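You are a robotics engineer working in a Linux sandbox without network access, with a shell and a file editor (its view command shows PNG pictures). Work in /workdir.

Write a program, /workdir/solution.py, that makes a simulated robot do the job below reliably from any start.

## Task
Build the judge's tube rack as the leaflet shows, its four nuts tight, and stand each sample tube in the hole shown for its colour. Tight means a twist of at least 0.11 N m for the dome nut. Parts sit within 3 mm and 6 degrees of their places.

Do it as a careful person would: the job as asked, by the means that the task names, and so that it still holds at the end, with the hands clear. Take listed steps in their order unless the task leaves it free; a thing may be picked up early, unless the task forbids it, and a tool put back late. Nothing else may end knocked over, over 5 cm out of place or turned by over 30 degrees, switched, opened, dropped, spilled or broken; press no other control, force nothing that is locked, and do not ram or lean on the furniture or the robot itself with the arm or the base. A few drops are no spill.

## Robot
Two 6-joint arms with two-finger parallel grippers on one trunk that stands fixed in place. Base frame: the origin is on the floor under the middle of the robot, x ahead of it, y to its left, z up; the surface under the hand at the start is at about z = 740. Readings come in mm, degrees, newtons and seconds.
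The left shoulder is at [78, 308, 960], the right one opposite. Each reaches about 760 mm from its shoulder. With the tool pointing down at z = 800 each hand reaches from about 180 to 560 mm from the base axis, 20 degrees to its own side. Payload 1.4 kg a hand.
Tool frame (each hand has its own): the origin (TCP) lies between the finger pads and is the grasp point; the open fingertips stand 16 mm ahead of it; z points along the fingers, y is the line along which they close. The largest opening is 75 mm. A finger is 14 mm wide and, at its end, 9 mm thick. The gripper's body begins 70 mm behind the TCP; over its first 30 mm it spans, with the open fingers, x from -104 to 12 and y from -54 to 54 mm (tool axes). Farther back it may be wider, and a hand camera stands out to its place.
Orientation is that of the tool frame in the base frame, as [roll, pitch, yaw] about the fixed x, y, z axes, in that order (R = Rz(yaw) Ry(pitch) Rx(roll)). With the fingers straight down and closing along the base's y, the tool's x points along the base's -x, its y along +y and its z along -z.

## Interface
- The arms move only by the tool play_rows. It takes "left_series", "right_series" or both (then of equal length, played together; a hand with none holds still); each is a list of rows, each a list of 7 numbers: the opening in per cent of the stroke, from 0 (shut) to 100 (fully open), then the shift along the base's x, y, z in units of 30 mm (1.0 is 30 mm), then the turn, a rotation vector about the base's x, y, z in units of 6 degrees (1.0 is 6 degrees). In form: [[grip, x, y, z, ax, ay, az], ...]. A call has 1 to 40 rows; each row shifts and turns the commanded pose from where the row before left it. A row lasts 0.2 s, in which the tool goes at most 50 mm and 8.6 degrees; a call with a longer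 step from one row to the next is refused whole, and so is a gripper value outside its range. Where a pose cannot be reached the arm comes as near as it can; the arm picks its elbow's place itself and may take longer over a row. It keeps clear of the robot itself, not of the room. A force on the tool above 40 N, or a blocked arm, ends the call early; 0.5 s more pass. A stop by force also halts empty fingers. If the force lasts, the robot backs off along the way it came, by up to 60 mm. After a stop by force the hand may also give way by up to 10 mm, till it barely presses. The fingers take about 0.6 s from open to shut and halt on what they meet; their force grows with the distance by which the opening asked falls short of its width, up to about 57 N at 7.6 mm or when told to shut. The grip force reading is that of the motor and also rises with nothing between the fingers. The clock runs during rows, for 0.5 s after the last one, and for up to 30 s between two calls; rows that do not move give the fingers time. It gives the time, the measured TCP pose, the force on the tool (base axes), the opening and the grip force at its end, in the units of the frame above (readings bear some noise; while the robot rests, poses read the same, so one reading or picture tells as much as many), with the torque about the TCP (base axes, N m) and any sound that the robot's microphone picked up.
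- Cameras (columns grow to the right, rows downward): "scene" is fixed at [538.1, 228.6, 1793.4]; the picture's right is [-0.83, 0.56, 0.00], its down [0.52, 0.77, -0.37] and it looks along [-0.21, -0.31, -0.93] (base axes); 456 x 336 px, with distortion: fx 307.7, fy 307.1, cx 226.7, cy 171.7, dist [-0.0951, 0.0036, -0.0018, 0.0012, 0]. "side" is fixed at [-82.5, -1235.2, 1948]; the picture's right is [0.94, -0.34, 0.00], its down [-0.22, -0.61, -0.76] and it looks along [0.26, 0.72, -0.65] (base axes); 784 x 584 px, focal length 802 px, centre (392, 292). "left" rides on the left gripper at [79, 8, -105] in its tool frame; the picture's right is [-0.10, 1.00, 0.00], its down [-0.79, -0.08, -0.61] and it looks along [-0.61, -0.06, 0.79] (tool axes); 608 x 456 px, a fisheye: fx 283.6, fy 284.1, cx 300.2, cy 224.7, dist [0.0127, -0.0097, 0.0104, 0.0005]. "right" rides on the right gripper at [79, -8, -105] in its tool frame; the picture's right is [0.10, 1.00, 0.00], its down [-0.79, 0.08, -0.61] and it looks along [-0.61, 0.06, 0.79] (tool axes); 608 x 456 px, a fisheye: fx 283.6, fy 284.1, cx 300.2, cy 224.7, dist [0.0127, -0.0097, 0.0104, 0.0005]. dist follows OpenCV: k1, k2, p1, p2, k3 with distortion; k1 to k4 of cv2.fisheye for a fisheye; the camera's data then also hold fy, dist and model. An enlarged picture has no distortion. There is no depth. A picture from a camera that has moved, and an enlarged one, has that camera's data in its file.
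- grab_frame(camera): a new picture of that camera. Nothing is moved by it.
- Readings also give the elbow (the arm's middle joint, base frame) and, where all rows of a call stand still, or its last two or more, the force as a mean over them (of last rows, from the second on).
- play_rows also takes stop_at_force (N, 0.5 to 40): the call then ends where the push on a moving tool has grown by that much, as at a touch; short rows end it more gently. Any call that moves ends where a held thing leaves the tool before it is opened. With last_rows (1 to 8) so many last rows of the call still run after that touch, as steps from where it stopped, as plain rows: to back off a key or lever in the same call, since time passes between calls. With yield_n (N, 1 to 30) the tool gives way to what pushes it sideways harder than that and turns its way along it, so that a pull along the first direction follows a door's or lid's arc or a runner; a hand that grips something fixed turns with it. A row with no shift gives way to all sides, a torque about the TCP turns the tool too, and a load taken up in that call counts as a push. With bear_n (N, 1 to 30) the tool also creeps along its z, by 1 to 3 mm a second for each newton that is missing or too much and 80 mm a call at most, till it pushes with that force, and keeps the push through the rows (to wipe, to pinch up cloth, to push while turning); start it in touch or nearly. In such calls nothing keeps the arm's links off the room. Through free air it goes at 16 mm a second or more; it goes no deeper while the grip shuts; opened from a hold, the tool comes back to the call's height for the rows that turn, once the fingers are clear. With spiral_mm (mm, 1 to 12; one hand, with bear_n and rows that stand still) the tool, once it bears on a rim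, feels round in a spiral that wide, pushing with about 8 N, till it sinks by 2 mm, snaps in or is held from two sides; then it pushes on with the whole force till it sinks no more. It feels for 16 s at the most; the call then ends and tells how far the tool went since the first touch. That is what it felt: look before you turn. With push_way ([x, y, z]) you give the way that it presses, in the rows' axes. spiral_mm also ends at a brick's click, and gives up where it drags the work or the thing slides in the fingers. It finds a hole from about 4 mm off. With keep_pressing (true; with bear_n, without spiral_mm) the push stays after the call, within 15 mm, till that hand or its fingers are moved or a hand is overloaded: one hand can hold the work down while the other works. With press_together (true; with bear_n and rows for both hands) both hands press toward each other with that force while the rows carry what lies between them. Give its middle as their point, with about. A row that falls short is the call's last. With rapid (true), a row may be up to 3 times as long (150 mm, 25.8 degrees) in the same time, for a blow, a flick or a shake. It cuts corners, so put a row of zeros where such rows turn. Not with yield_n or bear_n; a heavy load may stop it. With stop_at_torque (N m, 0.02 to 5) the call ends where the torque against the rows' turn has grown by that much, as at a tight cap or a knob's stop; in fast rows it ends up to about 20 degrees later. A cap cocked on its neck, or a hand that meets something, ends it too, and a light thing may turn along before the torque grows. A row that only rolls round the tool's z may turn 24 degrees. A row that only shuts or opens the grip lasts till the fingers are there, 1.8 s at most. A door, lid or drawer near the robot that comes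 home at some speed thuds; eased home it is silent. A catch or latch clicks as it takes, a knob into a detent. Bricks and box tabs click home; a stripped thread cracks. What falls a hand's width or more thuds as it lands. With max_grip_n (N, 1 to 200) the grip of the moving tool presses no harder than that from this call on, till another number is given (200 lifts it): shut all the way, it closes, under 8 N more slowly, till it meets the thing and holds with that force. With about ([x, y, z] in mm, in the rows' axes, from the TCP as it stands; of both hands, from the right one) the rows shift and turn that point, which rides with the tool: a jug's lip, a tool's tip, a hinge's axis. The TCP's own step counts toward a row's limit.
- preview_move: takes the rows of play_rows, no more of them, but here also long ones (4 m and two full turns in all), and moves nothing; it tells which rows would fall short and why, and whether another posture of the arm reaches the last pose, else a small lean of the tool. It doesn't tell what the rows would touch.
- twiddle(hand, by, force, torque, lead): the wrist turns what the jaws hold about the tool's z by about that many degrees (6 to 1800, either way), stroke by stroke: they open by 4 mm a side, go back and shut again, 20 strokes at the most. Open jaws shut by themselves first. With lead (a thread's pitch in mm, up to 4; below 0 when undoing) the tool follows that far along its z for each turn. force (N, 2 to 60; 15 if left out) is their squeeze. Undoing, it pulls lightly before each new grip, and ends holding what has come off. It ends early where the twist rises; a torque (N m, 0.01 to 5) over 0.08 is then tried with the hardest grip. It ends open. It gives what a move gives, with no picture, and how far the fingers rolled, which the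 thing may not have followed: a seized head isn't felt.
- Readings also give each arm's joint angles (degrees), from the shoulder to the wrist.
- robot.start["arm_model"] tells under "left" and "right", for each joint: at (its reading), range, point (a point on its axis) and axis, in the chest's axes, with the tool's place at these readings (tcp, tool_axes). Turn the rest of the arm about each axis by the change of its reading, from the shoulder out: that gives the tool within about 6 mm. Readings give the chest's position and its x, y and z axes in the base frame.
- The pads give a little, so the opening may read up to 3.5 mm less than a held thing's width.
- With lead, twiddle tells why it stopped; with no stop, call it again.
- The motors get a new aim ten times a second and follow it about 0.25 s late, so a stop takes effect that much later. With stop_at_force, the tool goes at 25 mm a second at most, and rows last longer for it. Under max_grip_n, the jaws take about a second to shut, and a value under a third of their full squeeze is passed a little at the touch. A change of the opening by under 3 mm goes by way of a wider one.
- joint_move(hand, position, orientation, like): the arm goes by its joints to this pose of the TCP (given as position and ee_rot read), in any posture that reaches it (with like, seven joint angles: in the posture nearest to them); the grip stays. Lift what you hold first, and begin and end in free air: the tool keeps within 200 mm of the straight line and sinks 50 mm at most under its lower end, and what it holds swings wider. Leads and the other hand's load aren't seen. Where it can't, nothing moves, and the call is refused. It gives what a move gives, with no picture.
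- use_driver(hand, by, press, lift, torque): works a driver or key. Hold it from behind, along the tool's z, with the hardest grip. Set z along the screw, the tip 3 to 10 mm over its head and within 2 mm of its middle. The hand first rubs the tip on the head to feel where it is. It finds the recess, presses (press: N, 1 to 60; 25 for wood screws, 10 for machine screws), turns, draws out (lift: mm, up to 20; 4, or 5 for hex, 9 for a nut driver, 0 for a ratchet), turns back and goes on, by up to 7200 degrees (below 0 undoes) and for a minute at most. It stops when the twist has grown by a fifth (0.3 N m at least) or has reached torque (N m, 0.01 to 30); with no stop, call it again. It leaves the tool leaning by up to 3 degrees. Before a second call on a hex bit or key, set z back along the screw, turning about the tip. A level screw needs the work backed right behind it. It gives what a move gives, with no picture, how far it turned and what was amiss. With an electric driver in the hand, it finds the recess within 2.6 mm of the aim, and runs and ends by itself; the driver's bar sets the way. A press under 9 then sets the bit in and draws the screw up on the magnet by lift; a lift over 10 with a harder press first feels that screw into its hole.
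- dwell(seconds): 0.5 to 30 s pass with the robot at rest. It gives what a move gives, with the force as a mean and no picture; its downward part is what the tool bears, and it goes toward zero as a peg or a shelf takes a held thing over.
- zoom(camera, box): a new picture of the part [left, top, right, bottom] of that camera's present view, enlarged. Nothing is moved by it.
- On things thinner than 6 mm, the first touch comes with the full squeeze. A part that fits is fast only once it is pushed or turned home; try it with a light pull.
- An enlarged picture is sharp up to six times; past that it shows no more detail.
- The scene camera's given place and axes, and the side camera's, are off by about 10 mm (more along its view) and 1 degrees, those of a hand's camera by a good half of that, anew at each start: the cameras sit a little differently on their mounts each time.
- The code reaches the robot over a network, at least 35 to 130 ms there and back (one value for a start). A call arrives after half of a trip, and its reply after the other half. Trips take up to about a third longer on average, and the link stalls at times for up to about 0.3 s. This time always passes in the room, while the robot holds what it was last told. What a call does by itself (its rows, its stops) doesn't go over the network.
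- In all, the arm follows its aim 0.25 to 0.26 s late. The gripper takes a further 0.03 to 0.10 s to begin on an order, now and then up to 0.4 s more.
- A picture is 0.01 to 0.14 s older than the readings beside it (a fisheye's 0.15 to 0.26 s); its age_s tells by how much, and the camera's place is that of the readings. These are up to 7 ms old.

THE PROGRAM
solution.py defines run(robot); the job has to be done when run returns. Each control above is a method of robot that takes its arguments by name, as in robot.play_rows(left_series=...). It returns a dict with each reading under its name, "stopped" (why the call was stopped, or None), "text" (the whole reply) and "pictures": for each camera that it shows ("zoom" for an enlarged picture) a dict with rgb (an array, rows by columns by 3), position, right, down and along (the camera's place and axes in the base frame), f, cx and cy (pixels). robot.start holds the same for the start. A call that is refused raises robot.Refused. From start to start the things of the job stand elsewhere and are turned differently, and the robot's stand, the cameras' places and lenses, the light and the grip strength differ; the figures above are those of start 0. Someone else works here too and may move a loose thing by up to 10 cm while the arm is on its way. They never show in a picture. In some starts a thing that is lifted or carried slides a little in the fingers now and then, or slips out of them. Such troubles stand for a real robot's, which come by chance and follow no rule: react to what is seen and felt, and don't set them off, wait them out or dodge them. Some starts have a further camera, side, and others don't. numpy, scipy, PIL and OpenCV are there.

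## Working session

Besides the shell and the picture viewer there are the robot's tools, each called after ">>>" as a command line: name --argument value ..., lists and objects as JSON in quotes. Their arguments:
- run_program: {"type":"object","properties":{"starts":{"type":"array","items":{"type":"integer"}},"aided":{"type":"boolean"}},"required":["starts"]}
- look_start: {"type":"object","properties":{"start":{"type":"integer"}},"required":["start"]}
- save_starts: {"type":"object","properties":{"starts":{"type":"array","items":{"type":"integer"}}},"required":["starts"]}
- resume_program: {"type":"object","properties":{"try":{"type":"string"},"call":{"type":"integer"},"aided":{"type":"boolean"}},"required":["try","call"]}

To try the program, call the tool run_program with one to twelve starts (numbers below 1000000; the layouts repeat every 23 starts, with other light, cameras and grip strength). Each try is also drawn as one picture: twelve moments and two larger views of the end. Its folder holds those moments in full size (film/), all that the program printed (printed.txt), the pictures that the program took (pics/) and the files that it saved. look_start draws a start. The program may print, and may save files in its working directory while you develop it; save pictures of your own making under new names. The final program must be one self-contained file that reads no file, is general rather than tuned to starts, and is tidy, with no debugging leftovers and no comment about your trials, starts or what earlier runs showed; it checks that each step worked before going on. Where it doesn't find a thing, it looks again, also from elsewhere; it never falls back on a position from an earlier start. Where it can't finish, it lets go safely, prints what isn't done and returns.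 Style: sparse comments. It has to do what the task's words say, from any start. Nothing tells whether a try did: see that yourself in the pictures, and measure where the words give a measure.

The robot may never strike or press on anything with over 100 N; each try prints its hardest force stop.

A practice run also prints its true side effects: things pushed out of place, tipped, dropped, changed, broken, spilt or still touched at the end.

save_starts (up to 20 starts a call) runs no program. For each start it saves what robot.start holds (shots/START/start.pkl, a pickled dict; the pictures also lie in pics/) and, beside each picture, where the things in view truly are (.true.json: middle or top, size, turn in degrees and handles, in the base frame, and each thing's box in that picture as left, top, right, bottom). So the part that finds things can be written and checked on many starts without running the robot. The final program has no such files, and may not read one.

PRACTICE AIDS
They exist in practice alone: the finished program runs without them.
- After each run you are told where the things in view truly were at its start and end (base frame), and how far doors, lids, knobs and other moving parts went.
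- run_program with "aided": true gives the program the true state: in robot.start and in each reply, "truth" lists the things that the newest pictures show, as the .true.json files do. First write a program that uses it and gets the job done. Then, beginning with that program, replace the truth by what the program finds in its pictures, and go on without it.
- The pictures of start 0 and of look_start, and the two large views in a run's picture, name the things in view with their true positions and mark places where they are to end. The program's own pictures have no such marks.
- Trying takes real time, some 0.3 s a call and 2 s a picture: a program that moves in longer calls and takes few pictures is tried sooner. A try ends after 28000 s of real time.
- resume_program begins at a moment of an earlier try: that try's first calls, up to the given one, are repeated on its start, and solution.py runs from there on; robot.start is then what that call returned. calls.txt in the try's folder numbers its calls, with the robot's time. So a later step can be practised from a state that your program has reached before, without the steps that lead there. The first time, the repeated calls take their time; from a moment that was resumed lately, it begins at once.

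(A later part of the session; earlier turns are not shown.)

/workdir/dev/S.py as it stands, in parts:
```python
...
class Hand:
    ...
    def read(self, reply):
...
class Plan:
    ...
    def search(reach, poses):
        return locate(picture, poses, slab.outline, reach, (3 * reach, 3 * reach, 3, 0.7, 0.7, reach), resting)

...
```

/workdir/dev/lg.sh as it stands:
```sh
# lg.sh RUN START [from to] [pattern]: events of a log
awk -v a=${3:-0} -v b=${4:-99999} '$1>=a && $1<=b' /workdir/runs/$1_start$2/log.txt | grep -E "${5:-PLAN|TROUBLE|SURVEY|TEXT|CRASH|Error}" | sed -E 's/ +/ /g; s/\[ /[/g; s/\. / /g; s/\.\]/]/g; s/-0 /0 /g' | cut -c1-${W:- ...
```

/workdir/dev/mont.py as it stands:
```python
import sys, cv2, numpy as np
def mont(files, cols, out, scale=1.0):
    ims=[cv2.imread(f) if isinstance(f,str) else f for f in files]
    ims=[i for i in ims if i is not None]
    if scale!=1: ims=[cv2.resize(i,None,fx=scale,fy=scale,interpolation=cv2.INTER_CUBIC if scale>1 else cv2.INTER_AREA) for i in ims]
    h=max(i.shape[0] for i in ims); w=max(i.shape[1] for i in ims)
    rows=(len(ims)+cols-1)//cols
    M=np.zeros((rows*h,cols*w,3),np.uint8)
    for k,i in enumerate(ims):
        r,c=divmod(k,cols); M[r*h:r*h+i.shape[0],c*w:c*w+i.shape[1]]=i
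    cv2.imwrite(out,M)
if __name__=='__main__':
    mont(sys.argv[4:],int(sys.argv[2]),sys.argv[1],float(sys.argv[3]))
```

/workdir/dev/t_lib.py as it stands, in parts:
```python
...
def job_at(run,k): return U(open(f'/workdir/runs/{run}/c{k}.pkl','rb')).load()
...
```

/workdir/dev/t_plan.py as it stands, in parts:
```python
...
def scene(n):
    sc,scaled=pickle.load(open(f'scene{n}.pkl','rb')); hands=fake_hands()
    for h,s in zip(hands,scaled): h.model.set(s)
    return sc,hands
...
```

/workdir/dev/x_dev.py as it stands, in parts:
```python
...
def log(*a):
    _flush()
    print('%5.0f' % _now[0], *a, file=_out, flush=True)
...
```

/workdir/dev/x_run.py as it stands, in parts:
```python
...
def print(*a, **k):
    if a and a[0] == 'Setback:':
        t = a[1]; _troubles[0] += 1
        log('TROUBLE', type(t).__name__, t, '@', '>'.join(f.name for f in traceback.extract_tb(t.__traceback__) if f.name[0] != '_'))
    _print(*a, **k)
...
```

```bash
cd /workdir; for s in 72 74 77 80 86 91; do echo "== $s"; grep -h -E 'STEP|PLAN|TROUBLE|CRASH|END|QUIT' runs/035_start$s/log.txt | awk '/PLAN nut/{f=1} f' | grep -v "no hand" | cut -c1-170 | head -32; done
```

```text
== 72
  737 PLAN nut   [431.  66. 740.] right lean 12  cost 0.2 -> rack [63. 19. 60.] drop 0
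  772 STEP 18 calls 486 parts 11 wall 1444
  774 STEP 19 calls 487 parts 11 wall 1446
  776 STEP 20 calls 488 parts 11 wall 1448
  778 STEP 21 calls 489 parts 11 wall 1450
  779 STEP 22 calls 490 parts 11 wall 1452
  781 STEP 23 calls 491 parts 11 wall 1454
  783 STEP 24 calls 492 parts 11 wall 1456
  784 STEP 25 calls 493 parts 11 wall 1458
  786 STEP 26 calls 494 parts 11 wall 1460
  788 STEP 27 calls 495 parts 11 wall 1461
  795 END calls 499 cpu 137 wall 1469
== 74
  846 PLAN nut   [430. -24. 740.] right lean 12  cost 0.1 -> rack [-63. -19.  60.] drop 0
  882 STEP 20 calls 523 parts 11 wall 1539
 1082 STEP 21 calls 587 parts 11 wall 2261
 1082 PLAN nut   [600.  84. 740.] left lean 25  cost 1.3 -> rack [-63.  19.  60.] drop 0
 1137 STEP 22 calls 622 parts 12 wall 2345
 1150 TROUBLE Lost a nut is not in its place @ work>advance>confirm
 1154 STEP 23 calls 631 parts 11 wall 2366
 1251 STEP 24 calls 690 parts 11 wall 2525
 1279 STEP 25 calls 694 parts 11 wall 2549
 1285 STEP 26 calls 698 parts 11 wall 2557
 1285 PLAN nut   [660.  77. 740.] left lean 46  cost 3.9 ->  [400. -15. 740.] drop 0
 1321 STEP 27 calls 721 parts 11 wall 2606
 1321 PLAN nut   [397. -10. 740.] right lean 0  cost 0.3 -> rack [-63.  19.  60.] drop 0
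 1366 STEP 28 calls 751 parts 12 wall 2667
 1370 TROUBLE Lost a nut is not in its place @ work>advance>confirm
 1373 STEP 29 calls 757 parts 11 wall 2679
 1471 STEP 30 calls 816 parts 11 wall 2836
 1501 STEP 31 calls 820 parts 11 wall 2862
 1506 STEP 32 calls 824 parts 11 wall 2872
 1513 STEP 33 calls 828 parts 11 wall 2881
 1513 PLAN nut  lying [297. -20. 747.] right lean 90 rough cost 34.8 ->  [355.   0. 740.] drop 0
 1577 STEP 34 calls 851 parts 11 wall 2991
 1577 PLAN nut  lying [361.   8. 747.] right lean 90 rough cost 34.5 ->  [355.   0. 740.] drop 0
 1634 STEP 35 calls 872 parts 11 wall 3074
 1634 PLAN nut  lying [361.   6. 747.] right lean 90 rough cost 34.5 ->  [355.   0. 740.] drop 0
 1691 STEP 36 calls 894 parts 11 wall 3164
 1691 PLAN nut  lying [360.   7. 747.] right lean 90 rough cost 34.5 ->  [355.   0. 740.] drop 0
 1748 STEP 37 calls 916 parts 11 wall 3258
 1748 PLAN nut  lying [361.   6. 747.] right lean 90 rough cost 34.5 ->  [355.   0. 740.] drop 0
 1808 STEP 38 calls 939 parts 11 wall 3376
 1808 PLAN nut  lying [359.   6. 747.] right lean 90 rough cost 34.5 ->  [355.   0. 740.] drop 0
 1864 STEP 39 calls 960 parts 11 wall 3474
== 77
  633 PLAN nut   [507. 269. 740.] left lean 0  cost 32.9 ->  [280. -60. 740.] drop 0
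  703 STEP 16 calls 409 parts 10 wall 1569
  703 PLAN nut   [281. -61. 740.] left lean 0  cost 32.7 ->  [280. -60. 740.] drop 0
  758 STEP 17 calls 430 parts 10 wall 1852
  758 PLAN nut   [280. -59. 740.] left lean 0  cost 32.7 ->  [280. -60. 740.] drop 0
  812 STEP 18 calls 449 parts 10 wall 2135
  812 PLAN nut   [280. -60. 740.] left lean 0  cost 32.7 ->  [280. -60. 740.] drop 0
  868 STEP 19 calls 470 parts 10 wall 2483
  868 PLAN nut   [280. -61. 740.] left lean 0  cost 32.7 ->  [280. -60. 740.] drop 0
  922 STEP 20 calls 490 parts 10 wall 2764
  922 PLAN nut   [280. -60. 740.] left lean 0  cost 32.7 ->  [280. -60. 740.] drop 0
  977 STEP 21 calls 510 parts 10 wall 3061
  977 PLAN nut   [279. -58. 740.] left lean 0  cost 32.7 ->  [280. -60. 740.] drop 0
 1034 STEP 22 calls 532 parts 10 wall 3411
 1034 PLAN nut   [279. -60. 740.] left lean 0  cost 32.7 ->  [280. -60. 740.] drop 0
 1090 STEP 23 calls 554 parts 10 wall 3773
 1090 PLAN nut   [280. -60. 740.] left lean 0  cost 32.7 ->  [280. -60. 740.] drop 0
 1147 STEP 24 calls 576 parts 10 wall 4126
 1147 PLAN nut   [279. -59. 740.] left lean 0  cost 32.7 ->  [280. -60. 740.] drop 0
 1203 STEP 25 calls 597 parts 10 wall 4434
 1203 PLAN nut   [280. -61. 740.] left lean 0  cost 32.7 ->  [280. -60. 740.] drop 0
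 1257 STEP 26 calls 617 parts 10 wall 4735
 1257 PLAN nut   [279. -59. 740.] left lean 0  cost 32.7 ->  [280. -60. 740.] drop 0
 1314 STEP 27 calls 640 parts 10 wall 4957
 1314 PLAN nut   [279. -59. 740.] left lean 0  cost 32.7 ->  [280. -60. 740.] drop 0
 1370 STEP 28 calls 662 parts 10 wall 5151
 1370 PLAN nut   [281. -61. 740.] left lean 0  cost 32.7 ->  [280. -60. 740.] drop 0
 1426 STEP 29 calls 682 parts 10 wall 5534
 1426 QUIT
 1426 END calls 682 cpu 2897 wall 5534
== 80
  660 PLAN nut   [483. 116. 748.] left lean 0  cost 0.5 -> rack [ 63. -19.  60.] drop 0
  716 STEP 17 calls 457 parts 11 wall 1274
  913 STEP 18 calls 523 parts 11 wall 1963
  913 PLAN nut   [340. 214. 740.] left lean 12  cost 32.9 ->  [310.  60. 740.] drop 0
  954 STEP 19 calls 530 parts 11 wall 2172
  954 PLAN nut   [411. 111. 748.] left lean 0  cost 32.7 ->  [310.  60. 740.] drop 0
 1009 STEP 20 calls 548 parts 11 wall 2326
 1009 PLAN nut   [309.  60. 740.] left lean 12  cost 32.6 ->  [310.  60. 740.] drop 0
 1063 STEP 21 calls 568 parts 11 wall 2557
 1063 PLAN nut   [308.  65. 740.] left lean 12  cost 32.6 ->  [310.  60. 740.] drop 0
 1119 STEP 22 calls 590 parts 11 wall 2734
 1119 PLAN nut   [310.  61. 740.] left lean 12  cost 32.6 ->  [310.  60. 740.] drop 0
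 1171 STEP 23 calls 608 parts 11 wall 2882
 1171 PLAN nut   [310.  61. 740.] left lean 12  cost 32.6 ->  [310.  60. 740.] drop 0
 1226 STEP 24 calls 630 parts 11 wall 3065
 1226 PLAN nut   [309.  60. 740.] left lean 12  cost 32.6 ->  [310.  60. 740.] drop 0
 1282 STEP 25 calls 652 parts 11 wall 3233
 1282 PLAN nut   [310.  60. 740.] left lean 12  cost 32.6 ->  [310.  60. 740.] drop 0
 1337 STEP 26 calls 674 parts 11 wall 3446
 1337 PLAN nut   [310.  61. 740.] left lean 12  cost 32.6 ->  [310.  60. 740.] drop 0
 1391 STEP 27 calls 693 parts 11 wall 3627
 1391 PLAN nut   [309.  61. 740.] left lean 12  cost 32.6 ->  [310.  60. 740.] drop 0
 1444 STEP 28 calls 713 parts 11 wall 3849
 1444 PLAN nut   [309.  62. 740.] left lean 12  cost 32.6 ->  [310.  60. 740.] drop 0
 1497 STEP 29 calls 732 parts 11 wall 4061
 1497 PLAN nut   [308.  60. 740.] left lean 12  cost 32.6 ->  [310.  60. 740.] drop 0
 1553 STEP 30 calls 755 parts 11 wall 4249
 1553 PLAN nut   [309.  60. 740.] left lean 12  cost 32.6 ->  [310.  60. 740.] drop 0
 1608 STEP 31 calls 777 parts 11 wall 4450
 1608 PLAN nut   [310.  61. 740.] left lean 12  cost 32.6 ->  [310.  60. 740.] drop 0
 1663 STEP 32 calls 798 parts 11 wall 4631
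 1663 PLAN nut   [309.  62. 740.] left lean 12  cost 32.6 ->  [310.  60. 740.] drop 0
== 86
 1444 PLAN nut   [364.  60. 740.] right lean 12  cost 0.2 -> rack [ 63. -19.  60.] drop 0
 1481 STEP 53 calls 873 parts 11 wall 2591
 1692 STEP 54 calls 933 parts 11 wall 3346
 1692 PLAN nut   [325. 169. 740.] right lean 25  cost 0.3 -> rack [-63. -19.  60.] drop 0
 1730 STEP 55 calls 961 parts 12 wall 3407
 1736 TROUBLE Lost a nut is not in its place @ work>advance>confirm
 1739 STEP 56 calls 967 parts 11 wall 3423
 1832 STEP 57 calls 1026 parts 11 wall 3632
 1832 QUIT
 1832 END calls 1026 cpu 334 wall 3632
== 91
  668 PLAN nut   [458. 233. 748.] left lean 0  cost 0.1 -> rack [ 63. -19.  60.] drop 0
  712 STEP 17 calls 447 parts 11 wall 1313
  930 STEP 18 calls 511 parts 11 wall 2141
  930 PLAN nut   [359. 386. 740.] left lean 0  cost 0.6 -> rack [63. 19. 60.] drop 0
  977 STEP 19 calls 541 parts 12 wall 2205
 1180 STEP 20 calls 605 parts 12 wall 2775
 1180 PLAN nut   [532. 252. 740.] left lean 12  cost 1.3 -> rack [-63. -19.  60.] drop 0
 1188 STEP 21 calls 609 parts 12 wall 2788
 1188 PLAN nut   [650. 180. 740.] left lean 36  cost 1.9 -> rack [-63. -19.  60.] drop 0
 1223 STEP 22 calls 638 parts 13 wall 2844
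 1425 STEP 23 calls 699 parts 13 wall 3360
 1425 PLAN nut  lying [524. 249. 747.] left lean 115 rough cost 35.2 ->  [400. -45. 740.] drop 0
 1461 TROUBLE Lost a small part is not where it was @ work>advance>move>set_down>examine>examine_part
 1463 STEP 24 calls 720 parts 13 wall 3412
 1563 STEP 25 calls 783 parts 13 wall 3606
 1594 STEP 26 calls 787 parts 13 wall 3636
 1594 PLAN nut  lying [390. -40. 747.] right lean 115 rough cost 35.5 ->  [400. -45. 740.] drop 2
 1636 STEP 27 calls 808 parts 13 wall 3719
 1636 PLAN nut  lying [401. -43. 748.] right lean 90 rough cost 34.5 ->  [400. -45. 740.] drop 0
 1653 STEP 28 calls 812 parts 13 wall 3754
 1653 PLAN nut  lying [394. -51. 747.] right lean 90 rough cost 34.5 ->  [400. -45. 740.] drop 0
 1668 TROUBLE Lost a small part is not where it was @ work>advance>move>pick>reach_for>examine>examine_part
 1670 STEP 29 calls 817 parts 13 wall 3795
 1764 STEP 30 calls 876 parts 13 wall 3952
 1791 STEP 31 calls 880 parts 13 wall 3975
 1791 PLAN nut  lying [395. -52. 747.] right lean 115 rough cost 35.0 ->  [400. -45. 740.] drop 2
 1831 STEP 32 calls 901 parts 13 wall 4050
 1831 PLAN nut  lying [399. -45. 748.] right lean 65 rough cost 35.2 ->  [400. -45. 740.] drop 0
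 1849 STEP 33 calls 905 parts 13 wall 4087
 1849 PLAN nut  lying [393. -51. 747.] right lean 115 rough cost 35.3 ->  [400. -45. 740.] drop 2
 1886 STEP 34 calls 924 parts 13 wall 4160
 1886 PLAN nut  lying [391. -50. 747.] right lean 115 rough cost 35.3 ->  [400. -45. 740.] drop 2
```

```bash
cd /workdir; W=190 bash dev/lg.sh 035 86 1690 1745 . | head -60; W=190 bash dev/lg.sh 035 74 1082 1152 . | tail -32
```

```text
 1691 r glide.line [325.9 -119.3 859.2] lag [0.2 0.3 -2 ] F [1 0 -2] M -0.02 -0.03 0.0 yaw -132 op 24.2 
 1692 r advance.screw_down [325.7 -118.8 859.2] lag [0.2 0.4 -2 ] F [0 0 -1] M 0.0 -0.03 0.01 yaw -132 op 24.2 
 1692 fit110 examine_slab.search pic234 0.87 [-0.3 -1.3 2.2 -0.7 0.3 0.1] 87 87 87 87 75
 1692 CHECKPOINT c54 time 1691.8 cpu 294
 1692 STEP 54 calls 933 parts 11 wall 3346
 1692 PLAN nut [325 169 740] right lean 25 cost 0.3 -> rack [-63 -19 60] drop 0
 1700 r go.travel [323 165 819.1] lag [-0.1 0.3 0.6] F [-1 -1 1] M 0.0 0.02 0.0 yaw -120 op 33.3 
 1701 r pick.reach_for [324.6 163.9 819.5] lag [-0.1 0.3 0.5] F [0 -2 2] M 0.01 0.04 -0.01 yaw -121 op 33.3 
 1702 fit111 examine.examine_part pic235 0.82 [-0.8 -0.6 0.9 0 0 2.6] 58 24 82
 1702 r glide.line [322.8 159.5 818 ] lag [0.5 -0.8 -1.9] F [3 8 -0] M -0.08 0.0 -0.09 yaw -120 op 33.3 
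 1704 r glide.line [322.6 159.3 781 ] lag [0.3 -0.9 -0.7] F [-1 0 1] M -0.01 0.04 -0.03 yaw -120 op 33.3 
 1706 fit112 reach_for.examine_again pic236 0.75 [0.7 -0.7 3.4 0 0 -0.1] 
 1706 r onward.line [324.4 162.2 780.6] lag [0.6 -0.3 0.1] F [-2 -4 0] M -0.01 -0.05 0.0 yaw -120 op 33.3 
 1707 r onward.line [324.5 162.8 779.5] lag [0.8 0.2 -0.1] F [-2 -4 1] M 0.02 -0.05 -0.01 yaw -120 op 33.3 
 1709 r onward.line [322.9 161.1 758.1] lag [-0.6 -0.9 0.5] F [-2 -3 1] M -0.05 -0.04 0.0 yaw -120 op 33.3 
 1710 r onward.line [323.2 161.2 758.5] lag [-1.4 -1.7 1.3] F [3 5 2] M -0.14 0.03 -0.05 yaw -120 op 33.1 
 1712 r pick.fingers [324.6 163.1 758.1] lag [0.1 0.2 1.1] F [3 5 3] M -0.12 0.02 -0.05 yaw -120 op 14.3 
 1713 r glide.line [323.9 162.7 774.4] lag [-0.7 -0.3 -3.7] F [-1 0 -1] M 0.0 -0.03 0.01 yaw -120 op 14.3 
 1716 r go.travel [356.2 -3 863.9] lag [-0.3 -0.6 -1.8] F [2 3 -1] M -0.01 0.02 0.02 yaw -136 op 14.3 
 1718 r glide.line [356.8 -2.2 855.4] lag [0.4 0.1 -0.2] F [-1 1 1] M 0.0 -0.01 -0.05 yaw -136 op 14.3 
 1719 r onward.line [356.8 -3.2 855.6] lag [0.7 -0.9 -0.4] F [0 1 1] M -0.02 0.0 -0.02 yaw -137 op 14.3 
 1720 r seek.hover [356.9 -3.2 855.4] lag [0.7 -0.9 -0.5] F [0 0 1] M 0.02 0.01 0.03 yaw -137 op 14.3 
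 1720 fit113 examine_slab.search pic237 0.92 [0.7 -0.1 1.9 -0.4 -0.8 -1 ] 92 90 90 90 38
 1720 fit114 examine_held.best_of pic238 0.86 [-0.2 0.6 0.7 0.1 0.9 1.6] 86 77 86
 1723 fit115 hover.examine_tip pic238 0.78 [-1 0.5 0.3 0 0 0 ] 
 1723 r onward.line [355.2 -1.9 844 ] lag [0.8 -0.5 -0.7] F [1 0 0] M -0.03 0.0 0.04 yaw -139 op 14.3 
 1724 r onward.line [354.4 -2.2 844.3] lag [-0.3 -0.2 -0.7] F [2 2 -1] M 0.02 -0.01 0.01 yaw -140 op 14.3 
 1725 r onward.line [354.9 -2.2 844.2] lag [-0.4 -0.1 -0.8] F [0 0 0] M 0.0 0.0 -0.02 yaw -140 op 14.3 
 1727 r onward.line [355.9 -1.8 836.9] lag [0.3 0.3 1.4] F [0 0 6] M -0.1 0.08 -0.04 yaw -139 op 14.3 
 1728 r let_go.fingers [355.2 -2 836.5] lag [-0.1 -0.2 0.9] F [0 0 3] M -0.04 0.04 0.07 yaw -139 op 21.8 
 1730 TEXT heard: thud
 1730 r glide.line [355.3 -2.5 864.5] lag [0.1 -0.5 -2 ] F [1 -1 -2] M 0.01 0.02 -0.04 yaw -139 op 21.8 
 1730 r move.thread_on [355.5 -2.7 864.1] lag [0.1 -0.4 -1.9] F [0 0 -2] M 0.03 0.01 -0.02 yaw -139 op 21.8 
 1730 fit116 thread_on.examine_seat pic239 0.20 [-0.7 1.3 5.7 0 1 32 ] 
 1730 CHECKPOINT c55 time 1730.3 cpu 300
 1730 STEP 55 calls 961 parts 12 wall 3407
 1735 r go.travel [362.4 2.5 905.9] lag [0.8 -0.4 -0.3] F [-2 -1 -0] M -0.02 0.02 0.0 yaw 141 op 49.4 
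 1736 r confirm.view [361.3 3.5 906.3] lag [0.8 -0.5 -0.3] F [-2 -2 -1] M 0.0 -0.01 0.02 yaw 141 op 49.4 
 1736 fit117 examine_slab.search pic240 0.87 [-2.4 -0.1 0.9 -0.9 0.1 0.6] 87 87 87 87 87
 1736 fit118 confirm.examine_seat pic241 0.20 [-0.5 2 4.9 -0.8 -0.3 1.4] 
 1736 TROUBLE Lost a nut is not in its place @ work>advance>confirm
 1739 r glide.line [362.1 3.8 926.4] lag [0.8 0.4 0 ] F [-3 -2 -1] M 0.01 -0.03 0.0 yaw 142 op 49.4 
 1739 CHECKPOINT c56 time 1738.6 cpu 302
 1739 STEP 56 calls 967 parts 11 wall 3423
 1740 l survey.swing [270.4 471.2 989.2] lag [0.4 1.1 -0.9] F [0 0 0] M 0.0 0.01 0.01 yaw -150 op 74.9 
 1742 r glide.line [362.7 4.2 936.1] lag [0.5 0.3 -0.2] F [-2 -2 -2] M 0.01 0.02 -0.04 yaw 142 op 49.4 
 1109 l pick.fingers [605.3 83.6 758.8] lag [4.4 -2 2.7] F [-5 2 3] M 0.02 -0.01 0.03 yaw 174 op 14.2 
 1111 l glide.line [608.5 80.6 778.6] lag [3.1 -2.9 -0.2] F [-8 3 0] M -0.03 -0.01 -0.01 yaw 174 op 14.2 
 1116 l go.travel [320.8 -85.4 863 ] lag [2.9 1.1 -1.4] F [4 -4 -0] M 0.04 0.02 0.07 yaw 73 op 14.2 
 1118 l glide.line [321.4 -87 854.1] lag [3.5 -0.5 -0.2] F [0 1 1] M 0.04 0.0 0.0 yaw 73 op 14.2 
 1119 l onward.line [318.6 -86.6 852.7] lag [3.5 -0.4 -1.9] F [1 0 -2] M 0.04 -0.01 0.03 yaw 73 op 14.2 
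 1120 l seek.hover [318.5 -86.5 852.1] lag [3.5 -0.4 -1.9] F [1 0 -2] M 0.05 0.03 0.02 yaw 73 op 14.2 
 1120 fit081 examine_slab.search pic125 0.85 [2.6 2.2 1.4 0 -0.5 0.4] 85 85 85 66 46
 1120 fit082 examine_held.best_of pic126 0.78 [-2 -0.1 -1.1 1.3 -0.2 2.4] 77 76 78
 1123 fit083 hover.examine_tip pic126 0.82 [-0.1 0.8 0.5 0 0 0 ] 
 1123 l glide.line [323 -87.5 857 ] lag [2.7 -1.8 -0.2] F [-2 2 0] M 0.02 0.01 0.05 yaw 71 op 14.2 
 1124 l onward.line [321.3 -85.8 856.3] lag [3.5 -1.2 -1.2] F [-2 2 -0] M 0.02 0.01 0.0 yaw 71 op 14.2 
 1125 l seek.hover [321.5 -85.9 856.2] lag [3.5 -1.2 -1.2] F [-2 2 -1] M 0.0 -0.06 0.01 yaw 71 op 14.2 
 1125 fit084 examine_slab.search pic127 0.85 [-0.1 0.2 0.8 0 -0.5 0 ] 85 85 85 70 45
 1125 fit085 examine_held.best_of pic128 0.87 [-1.7 0.1 0.1 0.5 0.2 -1 ] 85 87 78
 1128 fit086 hover.examine_tip pic128 0.83 [-0.2 0.7 0.7 0 0 0 ] 
 1128 l onward.line [318.7 -87.4 846.5] lag [3.2 -0.7 -0.3] F [-1 -1 1] M -0.01 0.02 0.0 yaw 72 op 14.2 
 1130 l onward.line [318.7 -88.2 846.6] lag [2.7 -1.3 0.5] F [0 1 0] M 0.02 0.02 -0.03 yaw 72 op 14.2 
 1131 l onward.line [319.7 -87.3 844.9] lag [3.3 -0.7 -0.4] F [-2 2 -1] M 0.0 0.01 -0.05 yaw 72 op 14.2 
 1133 l onward.line [319 -88 838.2] lag [3.2 -1 1.7] F [-1 3 3] M 0.08 0.06 0.0 yaw 72 op 14.2 
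 1134 l let_go.fingers [319 -87.7 837.5] lag [3.1 -0.7 0.9] F [-1 2 2] M 0.04 0.03 0.01 yaw 72 op 22.7 
 1136 l glide.line [321.8 -88.6 865.3] lag [2.8 -1 -2.2] F [-1 0 -2] M -0.04 -0.02 0.0 yaw 72 op 22.7 
 1137 l move.thread_on [320.7 -88.9 864.5] lag [2.8 -1 -2.1] F [-1 0 -0] M -0.01 -0.01 0.01 yaw 72 op 22.7 
 1137 fit087 thread_on.examine_seat pic129 0.28 [0.1 -0.1 3.7 0.6 -0.3 29.8] 
 1137 CHECKPOINT c22 time 1136.6 cpu 166
 1137 STEP 22 calls 622 parts 12 wall 2345
 1139 l glide.line [323.2 -90 873.3] lag [2.5 -1.2 -1.2] F [0 1 -0] M -0.03 0.01 0.01 yaw 72 op 22.7 
 1145 l go.travel [274.5 468 987.5] lag [4.6 -2 -2.5] F [2 1 1] M -0.02 -0.02 0.0 yaw -150 op 22.7 
 1150 r go.travel [317.8 -89.1 906.4] lag [-0.6 -0.7 1.1] F [-2 -2 -0] M 0.02 0.02 -0.03 yaw -140 op 50.1 
 1150 r confirm.view [318.5 -89.9 907.3] lag [-0.6 -0.7 1.1] F [-1 -2 -0] M -0.02 0.02 -0.01 yaw -140 op 50.1 
 1150 fit088 examine_slab.search pic130 0.92 [-2.1 -2.1 0.8 0.4 0.8 -0.5] 92 92 90 92 90
 1150 fit089 confirm.examine_seat pic131 0.19 [2.1 -1.1 -0.4 0.1 0.6 15.4] 
 1150 TROUBLE Lost a nut is not in its place @ work>advance>confirm
```

```bash
cd /workdir; cat > dev/t_nut.py <<'E'
import re,glob,sys
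for f in sorted(sum((glob.glob(f'runs/{r}_start*/log.txt') for r in sys.argv[1:]),[])):
    L=open(f).read().split('\n'); cur=None
    for i,l in enumerate(L):
        if 'PLAN' in l: cur=l if 'PLAN nut' in l and '-> rack' in l else None
        if cur and 'let_go.fingers' in l:
            j=i-1
            while 'onward' not in L[j]: j-=1
            k=j-1
            while 'onward' not in L[k] and 'glide' not in L[k] and 'hover' not in L[k] or 'fit' in L[k]: k-=1
            def v(s,key): 
                m=re.search(key+r' ?\[([^\]]*)\]',s); return [float(x) for x in m.group(1).split()]
            tip=[x for x in L[i-14:i] if 'examine_tip' in x]; held=[x for x in L[i-16:i] if 'examine_held' in x]
            seat=next((x for x in L[i:i+12] if 'examine_seat' in x),''); thud=any('thud' in x for x in L[i:i+6])
            g=lambda s: re.search(r'pic(\d+) (\S+) +(\[[^\]]*\])',s).groups() if s else ('','','')
            p0,p1=v(L[k],r'\w'),v(L[j],r'\w')
            print(f.split('/')[1][:3],f.split('start')[1][:2],l.split()[0],l.split()[1],'lean',re.search(r'lean (\S+)',cur).group(1),'d',[round(b-a,1) for a,b in zip(p0,p1)],'dlag %.1f'%(v(L[j],'lag')[2]-v(L[k],'lag')[2]),'F',v(L[j],'F'),'held',g(held[-1])[2] if held else '','tip',*(g(tip[-1]) if tip else ''),'SEAT',*g(seat)[:3],'THUD'*thud)
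E
python3 dev/t_nut.py 032 035 | sed 's/  */ /g' | cut -c1-230
```

```text
032 46 982 l lean 12 d [0.5, -0.6, -6.8] dlag 2.4 F [-2.0, 3.0, 1.0] held [-0. -0. 0. -0. -0. -0.] tip 145 0.87 [ 0.8 0.8 -0.2 0. 0. -0. ] SEAT 146 0.20 [-0.6 -0.2 0.2 -0.4 0.7 27.4] 
032 47 624 l lean 0 d [0.3, 0.7, -6.9] dlag 2.8 F [-2.0, 0.0, 4.0] held [ 0.1 -1.6 -0.2 0.1 0.5 2.3] tip 79 0.57 [-1.4 0.5 -0.1 0. -0. -0. ] SEAT 80 0.76 [-0.4 1.6 3. -0.8 1. 39.7] 
032 47 876 l lean 25 d [-1.3, 0.7, -7.5] dlag 1.6 F [-0.0, 1.0, 5.0] held [ 0.9 0.2 -0.8 0.5 0.7 -0.4] tip 92 0.82 [ 0.7 -0.3 0.3 0. -0. 0. ] SEAT 93 0.78 [-0.7 0.7 3.6 -1.3 0.6 18.5] 
032 50 769 r lean 12 d [-0.9, -0.9, -9.7] dlag 0.7 F [2.0, 1.0, 3.0] held [ 2.3 0.6 -2.1 0.7 -0.3 -0.2] tip 81 0.92 [ 0.9 0.8 0.5 -0. -0. -0. ] SEAT 82 0.84 [ 1.7 -0.1 3.9 1.3 -0. 40.1] 
032 50 1158 r lean 12 d [-0.6, 0.0, -9.1] dlag 1.5 F [0.0, 0.0, 4.0] held [ 1.7 0.1 -1.9 0.2 0. -0. ] tip 123 0.82 [-0.6 -0.4 0. 0. 0. -0. ] SEAT 124 0.75 [ 1. 0.3 1.5 2.1 -0.2 50.6] 
032 50 1421 r lean 36 d [0.1, 0.1, -8.1] dlag 1.9 F [-2.0, -1.0, 5.0] held [ 0.5 0.4 -0.3 0.1 -0.4 0.3] tip 134 0.74 [ 0.2 0.5 -0.1 0. 0. 0. ] SEAT 135 0.85 [-0.8 0.7 2. 3.2 0.7 39.7] 
032 51 667 r lean 0 d [0.5, 0.4, -7.2] dlag 2.0 F [5.0, 2.0, 5.0] held [ 0.8 0.3 0. -0.2 -0.1 2.9] tip 74 0.85 [ 0.4 0.8 0.3 -0. 0. 0. ] SEAT 75 0.84 [-0.2 0.6 3.9 0.2 2.2 7.2] 
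032 51 972 l lean 25 d [0.0, -1.0, -6.3] dlag 2.0 F [1.0, 0.0, 1.0] held [ 1.1 -0.1 -0.6 -0. -0.6 -0.2] tip 89 0.86 [ 0.3 -0.4 0.4 -0. -0. 0. ] SEAT 90 0.87 [ 0.8 -0.3 2.4 3.6 1.5 20.3] 
035 72 770 r lean 12 d [0.1, -0.4, -7.1] dlag 2.3 F [1.0, -0.0, 3.0] held [-0.2 0.7 -0.1 0.1 0.8 -1.3] tip 92 0.77 [-0.8 1.2 -0.3 0. 0. -0. ] SEAT 93 0.88 [ 1.6 0.3 2.9 0.7 -1.2 20.4] 
035 74 880 r lean 12 d [-0.5, 0.1, -8.4] dlag 1.4 F [0.0, 1.0, 10.0] held [ 0.4 0.3 1.1 0.2 0.7 -2.2] tip 115 0.69 [-0.4 1.5 -0.4 -0. 0. -0. ] SEAT 116 0.80 [-1.9 1.9 1. -1.6 1.4 2. ] 
035 74 1134 l lean 25 d [-0.7, -0.7, -6.7] dlag 2.1 F [-1.0, 3.0, 3.0] held [-1.7 0.1 0.1 0.5 0.2 -1. ] tip 128 0.83 [-0.2 0.7 0.7 -0. -0. -0. ] SEAT 129 0.28 [ 0.1 -0.1 3.7 0.6 -0.3 29.8] 
035 74 1363 r lean 0 d [0.5, -0.5, -6.7] dlag 3.1 F [3.0, 2.0, 8.0] held [-2.5 0.4 1.4 0.4 0.8 2. ] tip 166 0.74 [-0.2 0.2 1.4 -0. -0. 0. ] SEAT 167 0.18 [-2.7 0.2 -0.9 -0.4 -0.1 29.6] 
035 75 880 r lean 25 d [0.6, -0.5, -8.1] dlag 1.6 F [-0.0, 0.0, 4.0] held [ 2. 0.2 0.6 0.1 -0.9 -0.2] tip 123 0.83 [-1.2 0.5 1.1 -0. 0. -0. ] SEAT 124 0.88 [ 0.7 -0.1 2.8 3.2 -0.4 50.9] 
035 75 1306 l lean 25 d [-0.1, -0.6, -8.4] dlag 1.6 F [0.0, 1.0, 2.0] held [-1.1 -0.2 0.7 -1. 0.6 -1.8] tip 169 0.79 [ 0.4 0.5 0.9 0. -0. 0. ] SEAT 170 0.86 [-0.4 -0.7 3.7 -1.2 1. 42.6] 
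035 79 1031 l lean 12 d [0.9, -0.2, -7.1] dlag 2.1 F [2.0, -2.0, 3.0] held [ 2. 0. -1.5 0.1 -0.4 1.1] tip 143 0.83 [ 0.7 -0.2 0.7 -0. -0. -0. ] SEAT 144 0.79 [-0.5 0.8 2.9 -0.3 1.8 0. ] 
035 80 713 l lean 0 d [0.9, -1.5, -7.0] dlag 1.6 F [-3.0, 4.0, 1.0] held [-0.9 -0.6 1. -0.4 1.3 -8. ] tip 90 0.54 [-1.3 1.2 -1.2 0. 0. -0. ] SEAT 91 0.84 [ 0.6 -0.8 2.2 -0.6 -0.8 -0.4] 
035 82 901 l lean 12 d [-0.3, 1.1, -9.0] dlag 2.0 F [-0.0, 0.0, 4.0] held [ 2.1 -0.1 -1.5 -0.2 -0.6 -0.9] tip 100 0.77 [-0.2 -0.2 -0.6 0. -0. -0. ] SEAT 101 0.90 [-0. 1.5 2.2 -0.5 -2.9 40.7] 
035 83 856 r lean 0 d [-0.1, 0.9, -7.8] dlag 1.4 F [0.0, 1.0, -0.0] held [-0.2 0.3 0.5 -0.4 0.1 0.1] tip 117 0.81 [ 0.1 0.9 1.5 -0. -0. -0. ] SEAT 118 0.88 [-1.3 -0.2 2.8 -1.6 1.4 50.3] 
035 83 1126 l lean 25 d [-0.4, -1.2, -6.9] dlag 2.7 F [-2.0, 4.0, -0.0] held [-0.5 -0.2 0.4 0. 0.5 -1.7] tip 130 0.79 [1. 0.9 0.5 0. 0. 0. ] SEAT 131 0.21 [-0.1 0.3 3.9 -0.1 0.4 20.2] 
035 83 1331 l lean 36 d [-3.4, 5.0, -10.6] dlag 0.8 F [1.0, -4.0, 6.0] held [-1.2 0.4 -1.1 0.9 0.9 0.1] tip 167 0.34 [ 2.4 2. -1.6 0. -0. -0. ] SEAT 168 0.71 [ 1.2 0.1 1.3 -0.1 -2. 18.9] 
035 86 1479 r lean 12 d [0.1, 0.9, -8.5] dlag 0.9 F [-0.0, -0.0, 4.0] held [ 0.8 0.4 0.4 0. -0.3 0.1] tip 227 0.85 [-0.4 0.3 0.1 0. 0. -0. ] SEAT 228 0.89 [-0.5 -1.8 4.1 0.5 -0.8 9.8] 
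035 86 1728 r lean 25 d [1.0, 0.4, -7.3] dlag 2.2 F [0.0, 0.0, 6.0] held [-0.2 0.6 0.7 0.1 0.9 1.6] tip 238 0.78 [-1. 0.5 0.3 0. 0. 0. ] SEAT 239 0.20 [-0.7 1.3 5.7 -0. 1. 32. ] THUD
035 91 710 l lean 0 d [-0.8, -0.4, -7.5] dlag 1.9 F [0.0, 1.0, 1.0] held [ 0.8 0.3 0.3 0. -0.2 -0.5] tip 87 0.57 [-0.2 0.7 -0.4 0. -0. 0. ] SEAT 88 0.90 [ 0.1 -1. 3.6 -1.5 -0.7 29.9] 
035 91 974 l lean 0 d [0.5, -2.3, -6.8] dlag 1.8 F [-0.0, -1.0, 2.0] held [-0.3 0.4 0.4 -0.4 0.6 -0.9] tip 98 0.59 [-1.3 1.3 -1.2 -0. 0. -0. ] SEAT 99 0.85 [ 1.4 -1.8 2.2 -0.3 -1.4 9.2] 
035 91 1221 l lean 36 d [-0.7, 0.5, -8.3] dlag 1.3 F [-3.0, 2.0, 8.0] held [ 0.7 0.8 -0.4 0.5 -1. 0.3] tip 110 0.79 [ 0.5 0.9 -0.6 0. -0. 0. ] SEAT 111 0.89 [-1.3 -1.2 1.2 -0.8 1.7 19.6] 
```

```bash
cd /workdir/dev; cat t_w.py; python3 t_w.py 035 4 0.62 86:p238,p239,p227,p228 74:p128,p129,p166,p167 83:p130,p131,p167,p168 2>&1 | tail -3
```

```text
"""t_w.py RUN cols scale START:item ...   (number = shot, fNNN = fit)"""
import pickle,cv2,sys,numpy as np
from mont import mont
ims=[]
for a in sys.argv[4:]:
    s,ns=a.split(':'); run=f'{sys.argv[1]}_start{s}'
    for n in ns.split(','):
        im=cv2.imread(f'../runs/{run}/fits/{int(n[1:]):03d}.jpg') if n[0]=='f' else cv2.imdecode(pickle.load(open(f'../runs/{run}/shots/{n}.pkl','rb'))['rgb'],1)[:,:,::-1].copy()
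        if im.shape[0]>456: im=cv2.copyMakeBorder(cv2.resize(im,(456,456),interpolation=cv2.INTER_AREA),0,0,0,152,0)
        cv2.putText(im,s+':'+n,(5,25),0,.8,(0,255,255),2); ims.append(im)
mont(ims,int(sys.argv[2]),'/workdir/dev/v.png',float(sys.argv[3]))
    im=cv2.imread(f'../runs/{run}/fits/{int(n[1:]):03d}.jpg') if n[0]=='f' else cv2.imdecode(pickle.load(open(f'../runs/{run}/shots/{n}.pkl','rb'))['rgb'],1)[:,:,::-1].copy()
                                                                                                         ~~~~^^^^^^^^^^^^^^^^^^^^^^^^^^^^^^^^^^^^^
FileNotFoundError: [Errno 2] No such file or directory: '../runs/035_start86/shots/p238.pkl'
```

```bash
cd /workdir/dev; python3 t_w.py 035 4 0.62 86:238,239,227,228 74:128,129,166,167 83:130,131,167,168 2>&1 | tail -3
```

```text
(no output)
```

View /workdir/dev/v.png

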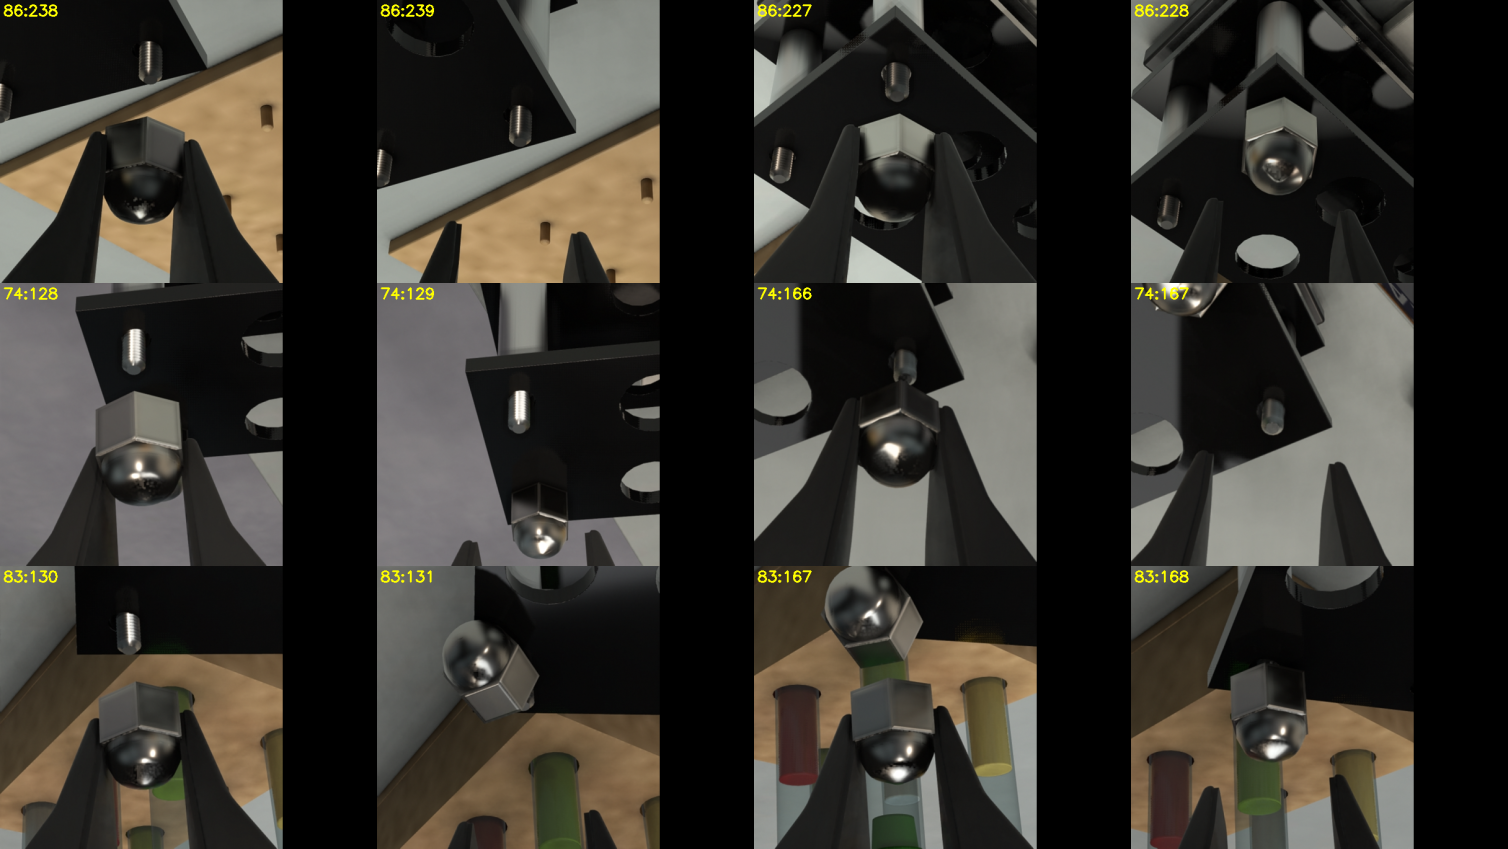

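```bash
cd /workdir/dev; cat t_lib.py | head -40; python3 - <<'E'
from t_lib import *
import glob,re
for s in (74,75,80,83,86,91):
    run=f'035_start{s}'; n=max(int(re.search(r'c(\d+)\.pkl',f).group(1)) for f in glob.glob(f'../runs/{run}/c*.pkl'))
    job=job_at(run,n); print(s,[(round(p.turns,2),p.tight) for p in job.scene.rack.parts if p.kind=='nut'])
E
cd ..; grep -h -E 'TROUBLE' runs/035_start{73,75,79,81,82,83,86,91}/log.txt | grep -v 'no hand' | cut -c1-150
```

```text
import sys; sys.path.insert(0,'/workdir/dev')
exec(open('/workdir/dev/S.py').read()); exec(open('/workdir/dev/x_common.py').read())
from mont import mont
def shot(run,n):
    d=pickle.load(open(f'/workdir/runs/{run}/shots/{n}.pkl','rb')); d['rgb']=cv2.imdecode(d['rgb'],1); return fat(d)
class U(pickle.Unpickler):
    def persistent_load(s,k): return None if k=='robot' else globals()[k[6:]]
def job_at(run,k): return U(open(f'/workdir/runs/{run}/c{k}.pkl','rb')).load()
def show(ims,cols,scale=1): mont(ims,cols,'/workdir/dev/v.png',scale)
74 [(np.float64(6.02), np.True_)]
75 [(np.float64(6.55), np.True_), (0.0, False)]
80 [(np.float64(6.03), np.True_)]
83 [(np.float64(6.02), np.True_), (0.0, False)]
86 [(np.float64(6.03), np.True_)]
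91 [(np.float64(6.02), np.True_), (np.float64(6.02), np.True_), (np.float64(6.03), np.True_)]
  388 TROUBLE Trouble the fingers missed the short @ work>advance>move>pick
  406 TROUBLE Trouble a pose is out of reach @ work>advance>move>pick>reach_for>trim>onward>joints
  480 TROUBLE Lost no short is to be had @ work>advance>search_for
  585 TROUBLE Lost no short is to be had @ work>advance>search_for
  764 TROUBLE Lost no short is to be had @ work>advance>search_for
  865 TROUBLE Lost no short is to be had @ work>advance>search_for
 1014 TROUBLE Lost no short is to be had @ work>advance>search_for
  257 TROUBLE Trouble the fingers missed the short @ work>advance>move>pick
  306 TROUBLE Lost a small part is not where it was @ work>advance>move>pick>reach_for>examine>examine_part
  983 TROUBLE Trouble the fingers missed the nut @ work>advance>screw_down
  992 TROUBLE Lost the base is not where it was @ work>advance>confirm>examine_slab
  297 TROUBLE Lost a small part is not where it was @ work>advance>move>pick>reach_for>examine>examine_part
  453 TROUBLE Lost a short slipped out of the fingers @ work>advance>move>thread_on>seek>hover>go>carry
  469 TROUBLE Lost a short is not in its place @ work>advance>confirm
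  405 TROUBLE Lost a small part is not where it was @ work>advance>move>pick>reach_for>examine>examine_part
  596 TROUBLE Lost no short is to be had @ work>advance>search_for
  779 TROUBLE Lost no short is to be had @ work>advance>search_for
  921 TROUBLE Lost no short is to be had @ work>advance>search_for
 1093 TROUBLE Lost no short is to be had @ work>advance>search_for
  778 TROUBLE Trouble the plate does not go in @ work>advance>move>thread_on>seek
  252 TROUBLE Lost a small part is not where it was @ work>advance>move>pick>reach_for>examine>examine_part
 1142 TROUBLE Lost a nut is not in its place @ work>advance>confirm
  625 TROUBLE Lost no long is to be had @ work>advance>search_for
  885 TROUBLE Lost no long is to be had @ work>advance>search_for
 1053 TROUBLE Lost no long is to be had @ work>advance>search_for
 1209 TROUBLE Lost the base is not where it was @ work>advance>move>thread_on>seek>hover>examine_slab
 1736 TROUBLE Lost a nut is not in its place @ work>advance>confirm
 1461 TROUBLE Lost a small part is not where it was @ work>advance>move>set_down>examine>examine_part
 1668 TROUBLE Lost a small part is not where it was @ work>advance>move>pick>reach_for>examine>examine_part
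 2280 TROUBLE Lost a small part is not where it was @ work>advance>move>set_down>examine>examine_part
```

```bash
cd /workdir; W=150 bash dev/lg.sh 035 91 712 932 . | grep -v fit | awk 'NR<16 || NR>40' | sed 's/Spanner//' | cut -c1-150
```

```text
 712 l move.thread_on [266.7 -32.8 860.1] lag [-0.5 -1.2 -1.5] F [1 0 -1] M -0.01 -0.01 -0.01 yaw 147 op 21.6 
 712 CHECKPOINT c17 time 712.0 cpu 130
 712 STEP 17 calls 447 parts 11 wall 1313
 714 l glide.line [267.1 -33.6 868.7] lag [0.3 -0.8 -1.4] F [0 0 -1] M -0.01 0.0 0.0 yaw 147 op 21.6 
 720 l go.travel [269.7 470.6 989.4] lag [-0.3 0.6 -0.6] F [2 1 1] M 0.03 0.0 0.03 yaw -150 op 21.6 
 726 r go.travel [268.6 -32.1 861.9] lag [1.2 -0.4 0.7] F [-2 -2 0] M 0.0 0.01 -0.02 yaw -58 op 23.9 
 727 r advance.screw_down [269.7 -33 862.8] lag [1.3 -0.3 0.7] F [-1 -2 0] M -0.04 0.02 0.01 yaw -58 op 23.9 
 730 r glide.line [268.2 -33 850.8] lag [1 -0.3 0.2] F [0 -2 0] M 0.01 0.02 0.02 yaw -92 op 23.9 
 731 r onward.line [266.4 -32.4 850.6] lag [0.2 0 0.3] F [-1 -1 -0] M 0.04 0.02 -0.01 yaw -93 op 23.9 
 734 r onward.line [266.5 -33.9 825.7] lag [-0.6 -1.3 6.5] F [-1 1 16] M -0.11 -0.09 0.03 yaw -93 op 23.8 
 735 r glide.line [268.3 -32.2 829.2] lag [1 0.5 -1.5] F [-2 -2 -1] M 0.0 -0.03 -0.02 yaw -93 op 23.9 
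 743 r stroke.arc [265.1 -32.8 827.6] lag [-2.2 0 0.3] F [2 1 2] M -0.07 0.07 0.09 yaw 123 op 14.9 
 747 r shift.arc [265.6 -33.5 831 ] lag [-1.4 -0.6 -1 ] F [2 3 -0] M 0.01 0.04 -0.02 yaw -58 op 23.7 
 757 r stroke.arc [264.4 -32.2 831.2] lag [-2.5 0.7 2.7] F [2 1 9] M -0.18 0.09 0.04 yaw 123 op 14.5 
 761 r shift.arc [266.6 -32.8 829.9] lag [-0.9 -0.5 -1.9] F [0 -1 -1] M -0.01 0.0 0.02 yaw -58 op 23.7 
 910 r tighten.arc [265.3 -33.3 829.3] lag [0.1 0.7 5.8] F [1 4 13] M -0.22 0.07 0.17 yaw -111 op 14.3 
 911 r tighten.arc [265.4 -33.1 829.3] lag [0.2 0.8 5.7] F [1 4 13] M -0.28 0.02 0.19 yaw -115 op 14.3 
 913 r tighten.arc [265.3 -33 829.1] lag [0.2 1 5.6] F [-1 1 13] M -0.08 0.0 0.2 yaw -119 op 14.3 
 914 r tighten.arc [265.3 -33 829.2] lag [0.1 1 5.6] F [0 2 13] M -0.13 0.02 0.23 yaw -123 op 14.3 
 915 r tighten.twist [265.3 -32.8 829.2] lag [0.1 1.1 5.6] F [0 1 13] M -0.01 0.01 0.22 yaw -123 op 14.3 
 916 r tighten.twist [265.2 -32.8 829.2] lag [0 1.1 5.6] F [0 1 15] M -0.07 -0.02 0.2 yaw -123 op 14.3 
 917 r tighten.twist [265.2 -32.8 829.2] lag [0 1.1 5.6] F [-1 1 13] M 0.03 0.05 0.16 yaw -123 op 14.3 
 918 r tighten.arc [265.3 -32.9 829 ] lag [0.1 1.1 5.4] F [1 1 14] M 0.06 0.01 0.29 yaw -127 op 14.3 
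 919 r tighten.twist [265.2 -32.9 829 ] lag [0 1.1 5.4] F [0 3 14] M 0.02 -0.03 0.25 yaw -127 op 14.3 
 920 r tighten.twist [265.2 -32.9 829 ] lag [0 1.1 5.4] F [1 3 14] M 0.01 0.11 0.21 yaw -127 op 14.3 
 921 r tighten.twist [265.2 -32.9 829 ] lag [0 1.1 5.4] F [1 0 13] M -0.02 0.02 0.21 yaw -127 op 14.3 
 922 r tighten.arc [265.2 -32.9 829 ] lag [0.1 1.1 5.4] F [-1 -1 13] M -0.02 -0.02 0.33 yaw -130 op 14.3 
 923 r tighten.twist [265.3 -32.9 829 ] lag [0.1 1.1 5.4] F [0 0 12] M -0.19 -0.01 0.26 yaw -131 op 14.3 
 924 r tighten.twist [265.2 -32.9 829 ] lag [0 1.1 5.4] F [-1 -1 12] M -0.23 0.06 0.26 yaw -131 op 14.3 
 925 r tighten.twist [265.2 -32.8 829 ] lag [0 1.2 5.4] F [-1 -1 13] M 0.03 -0.03 0.23 yaw -131 op 14.3 
 926 r tighten.arc [265.4 -32.4 830.2] lag [0.3 1.5 -0.4] F [2 3 2] M -0.26 -0.05 0.08 yaw -131 op 14.3 
 928 r shift.arc [264.5 -33.6 830.2] lag [-0.6 0.2 -0.4] F [2 3 -1] M 0.0 0.02 0.03 yaw -131 op 24.2 
 930 r glide.line [264.8 -32.8 859.5] lag [0.1 1 -0.7] F [0 0 -1] M 0.06 -0.01 0.01 yaw -130 op 24.2 
 930 r advance.screw_down [265.2 -33.1 859.6] lag [0.1 1 -0.6] F [0 0 -2] M -0.05 -0.02 0.0 yaw -131 op 24.2 
 930 CHECKPOINT c18 time 930.4 cpu 140
 930 STEP 18 calls 511 parts 11 wall 2141
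 930 PLAN nut [359 386 740] left lean 0 cost 0.6 -> rack [63 19 60] drop 0
```

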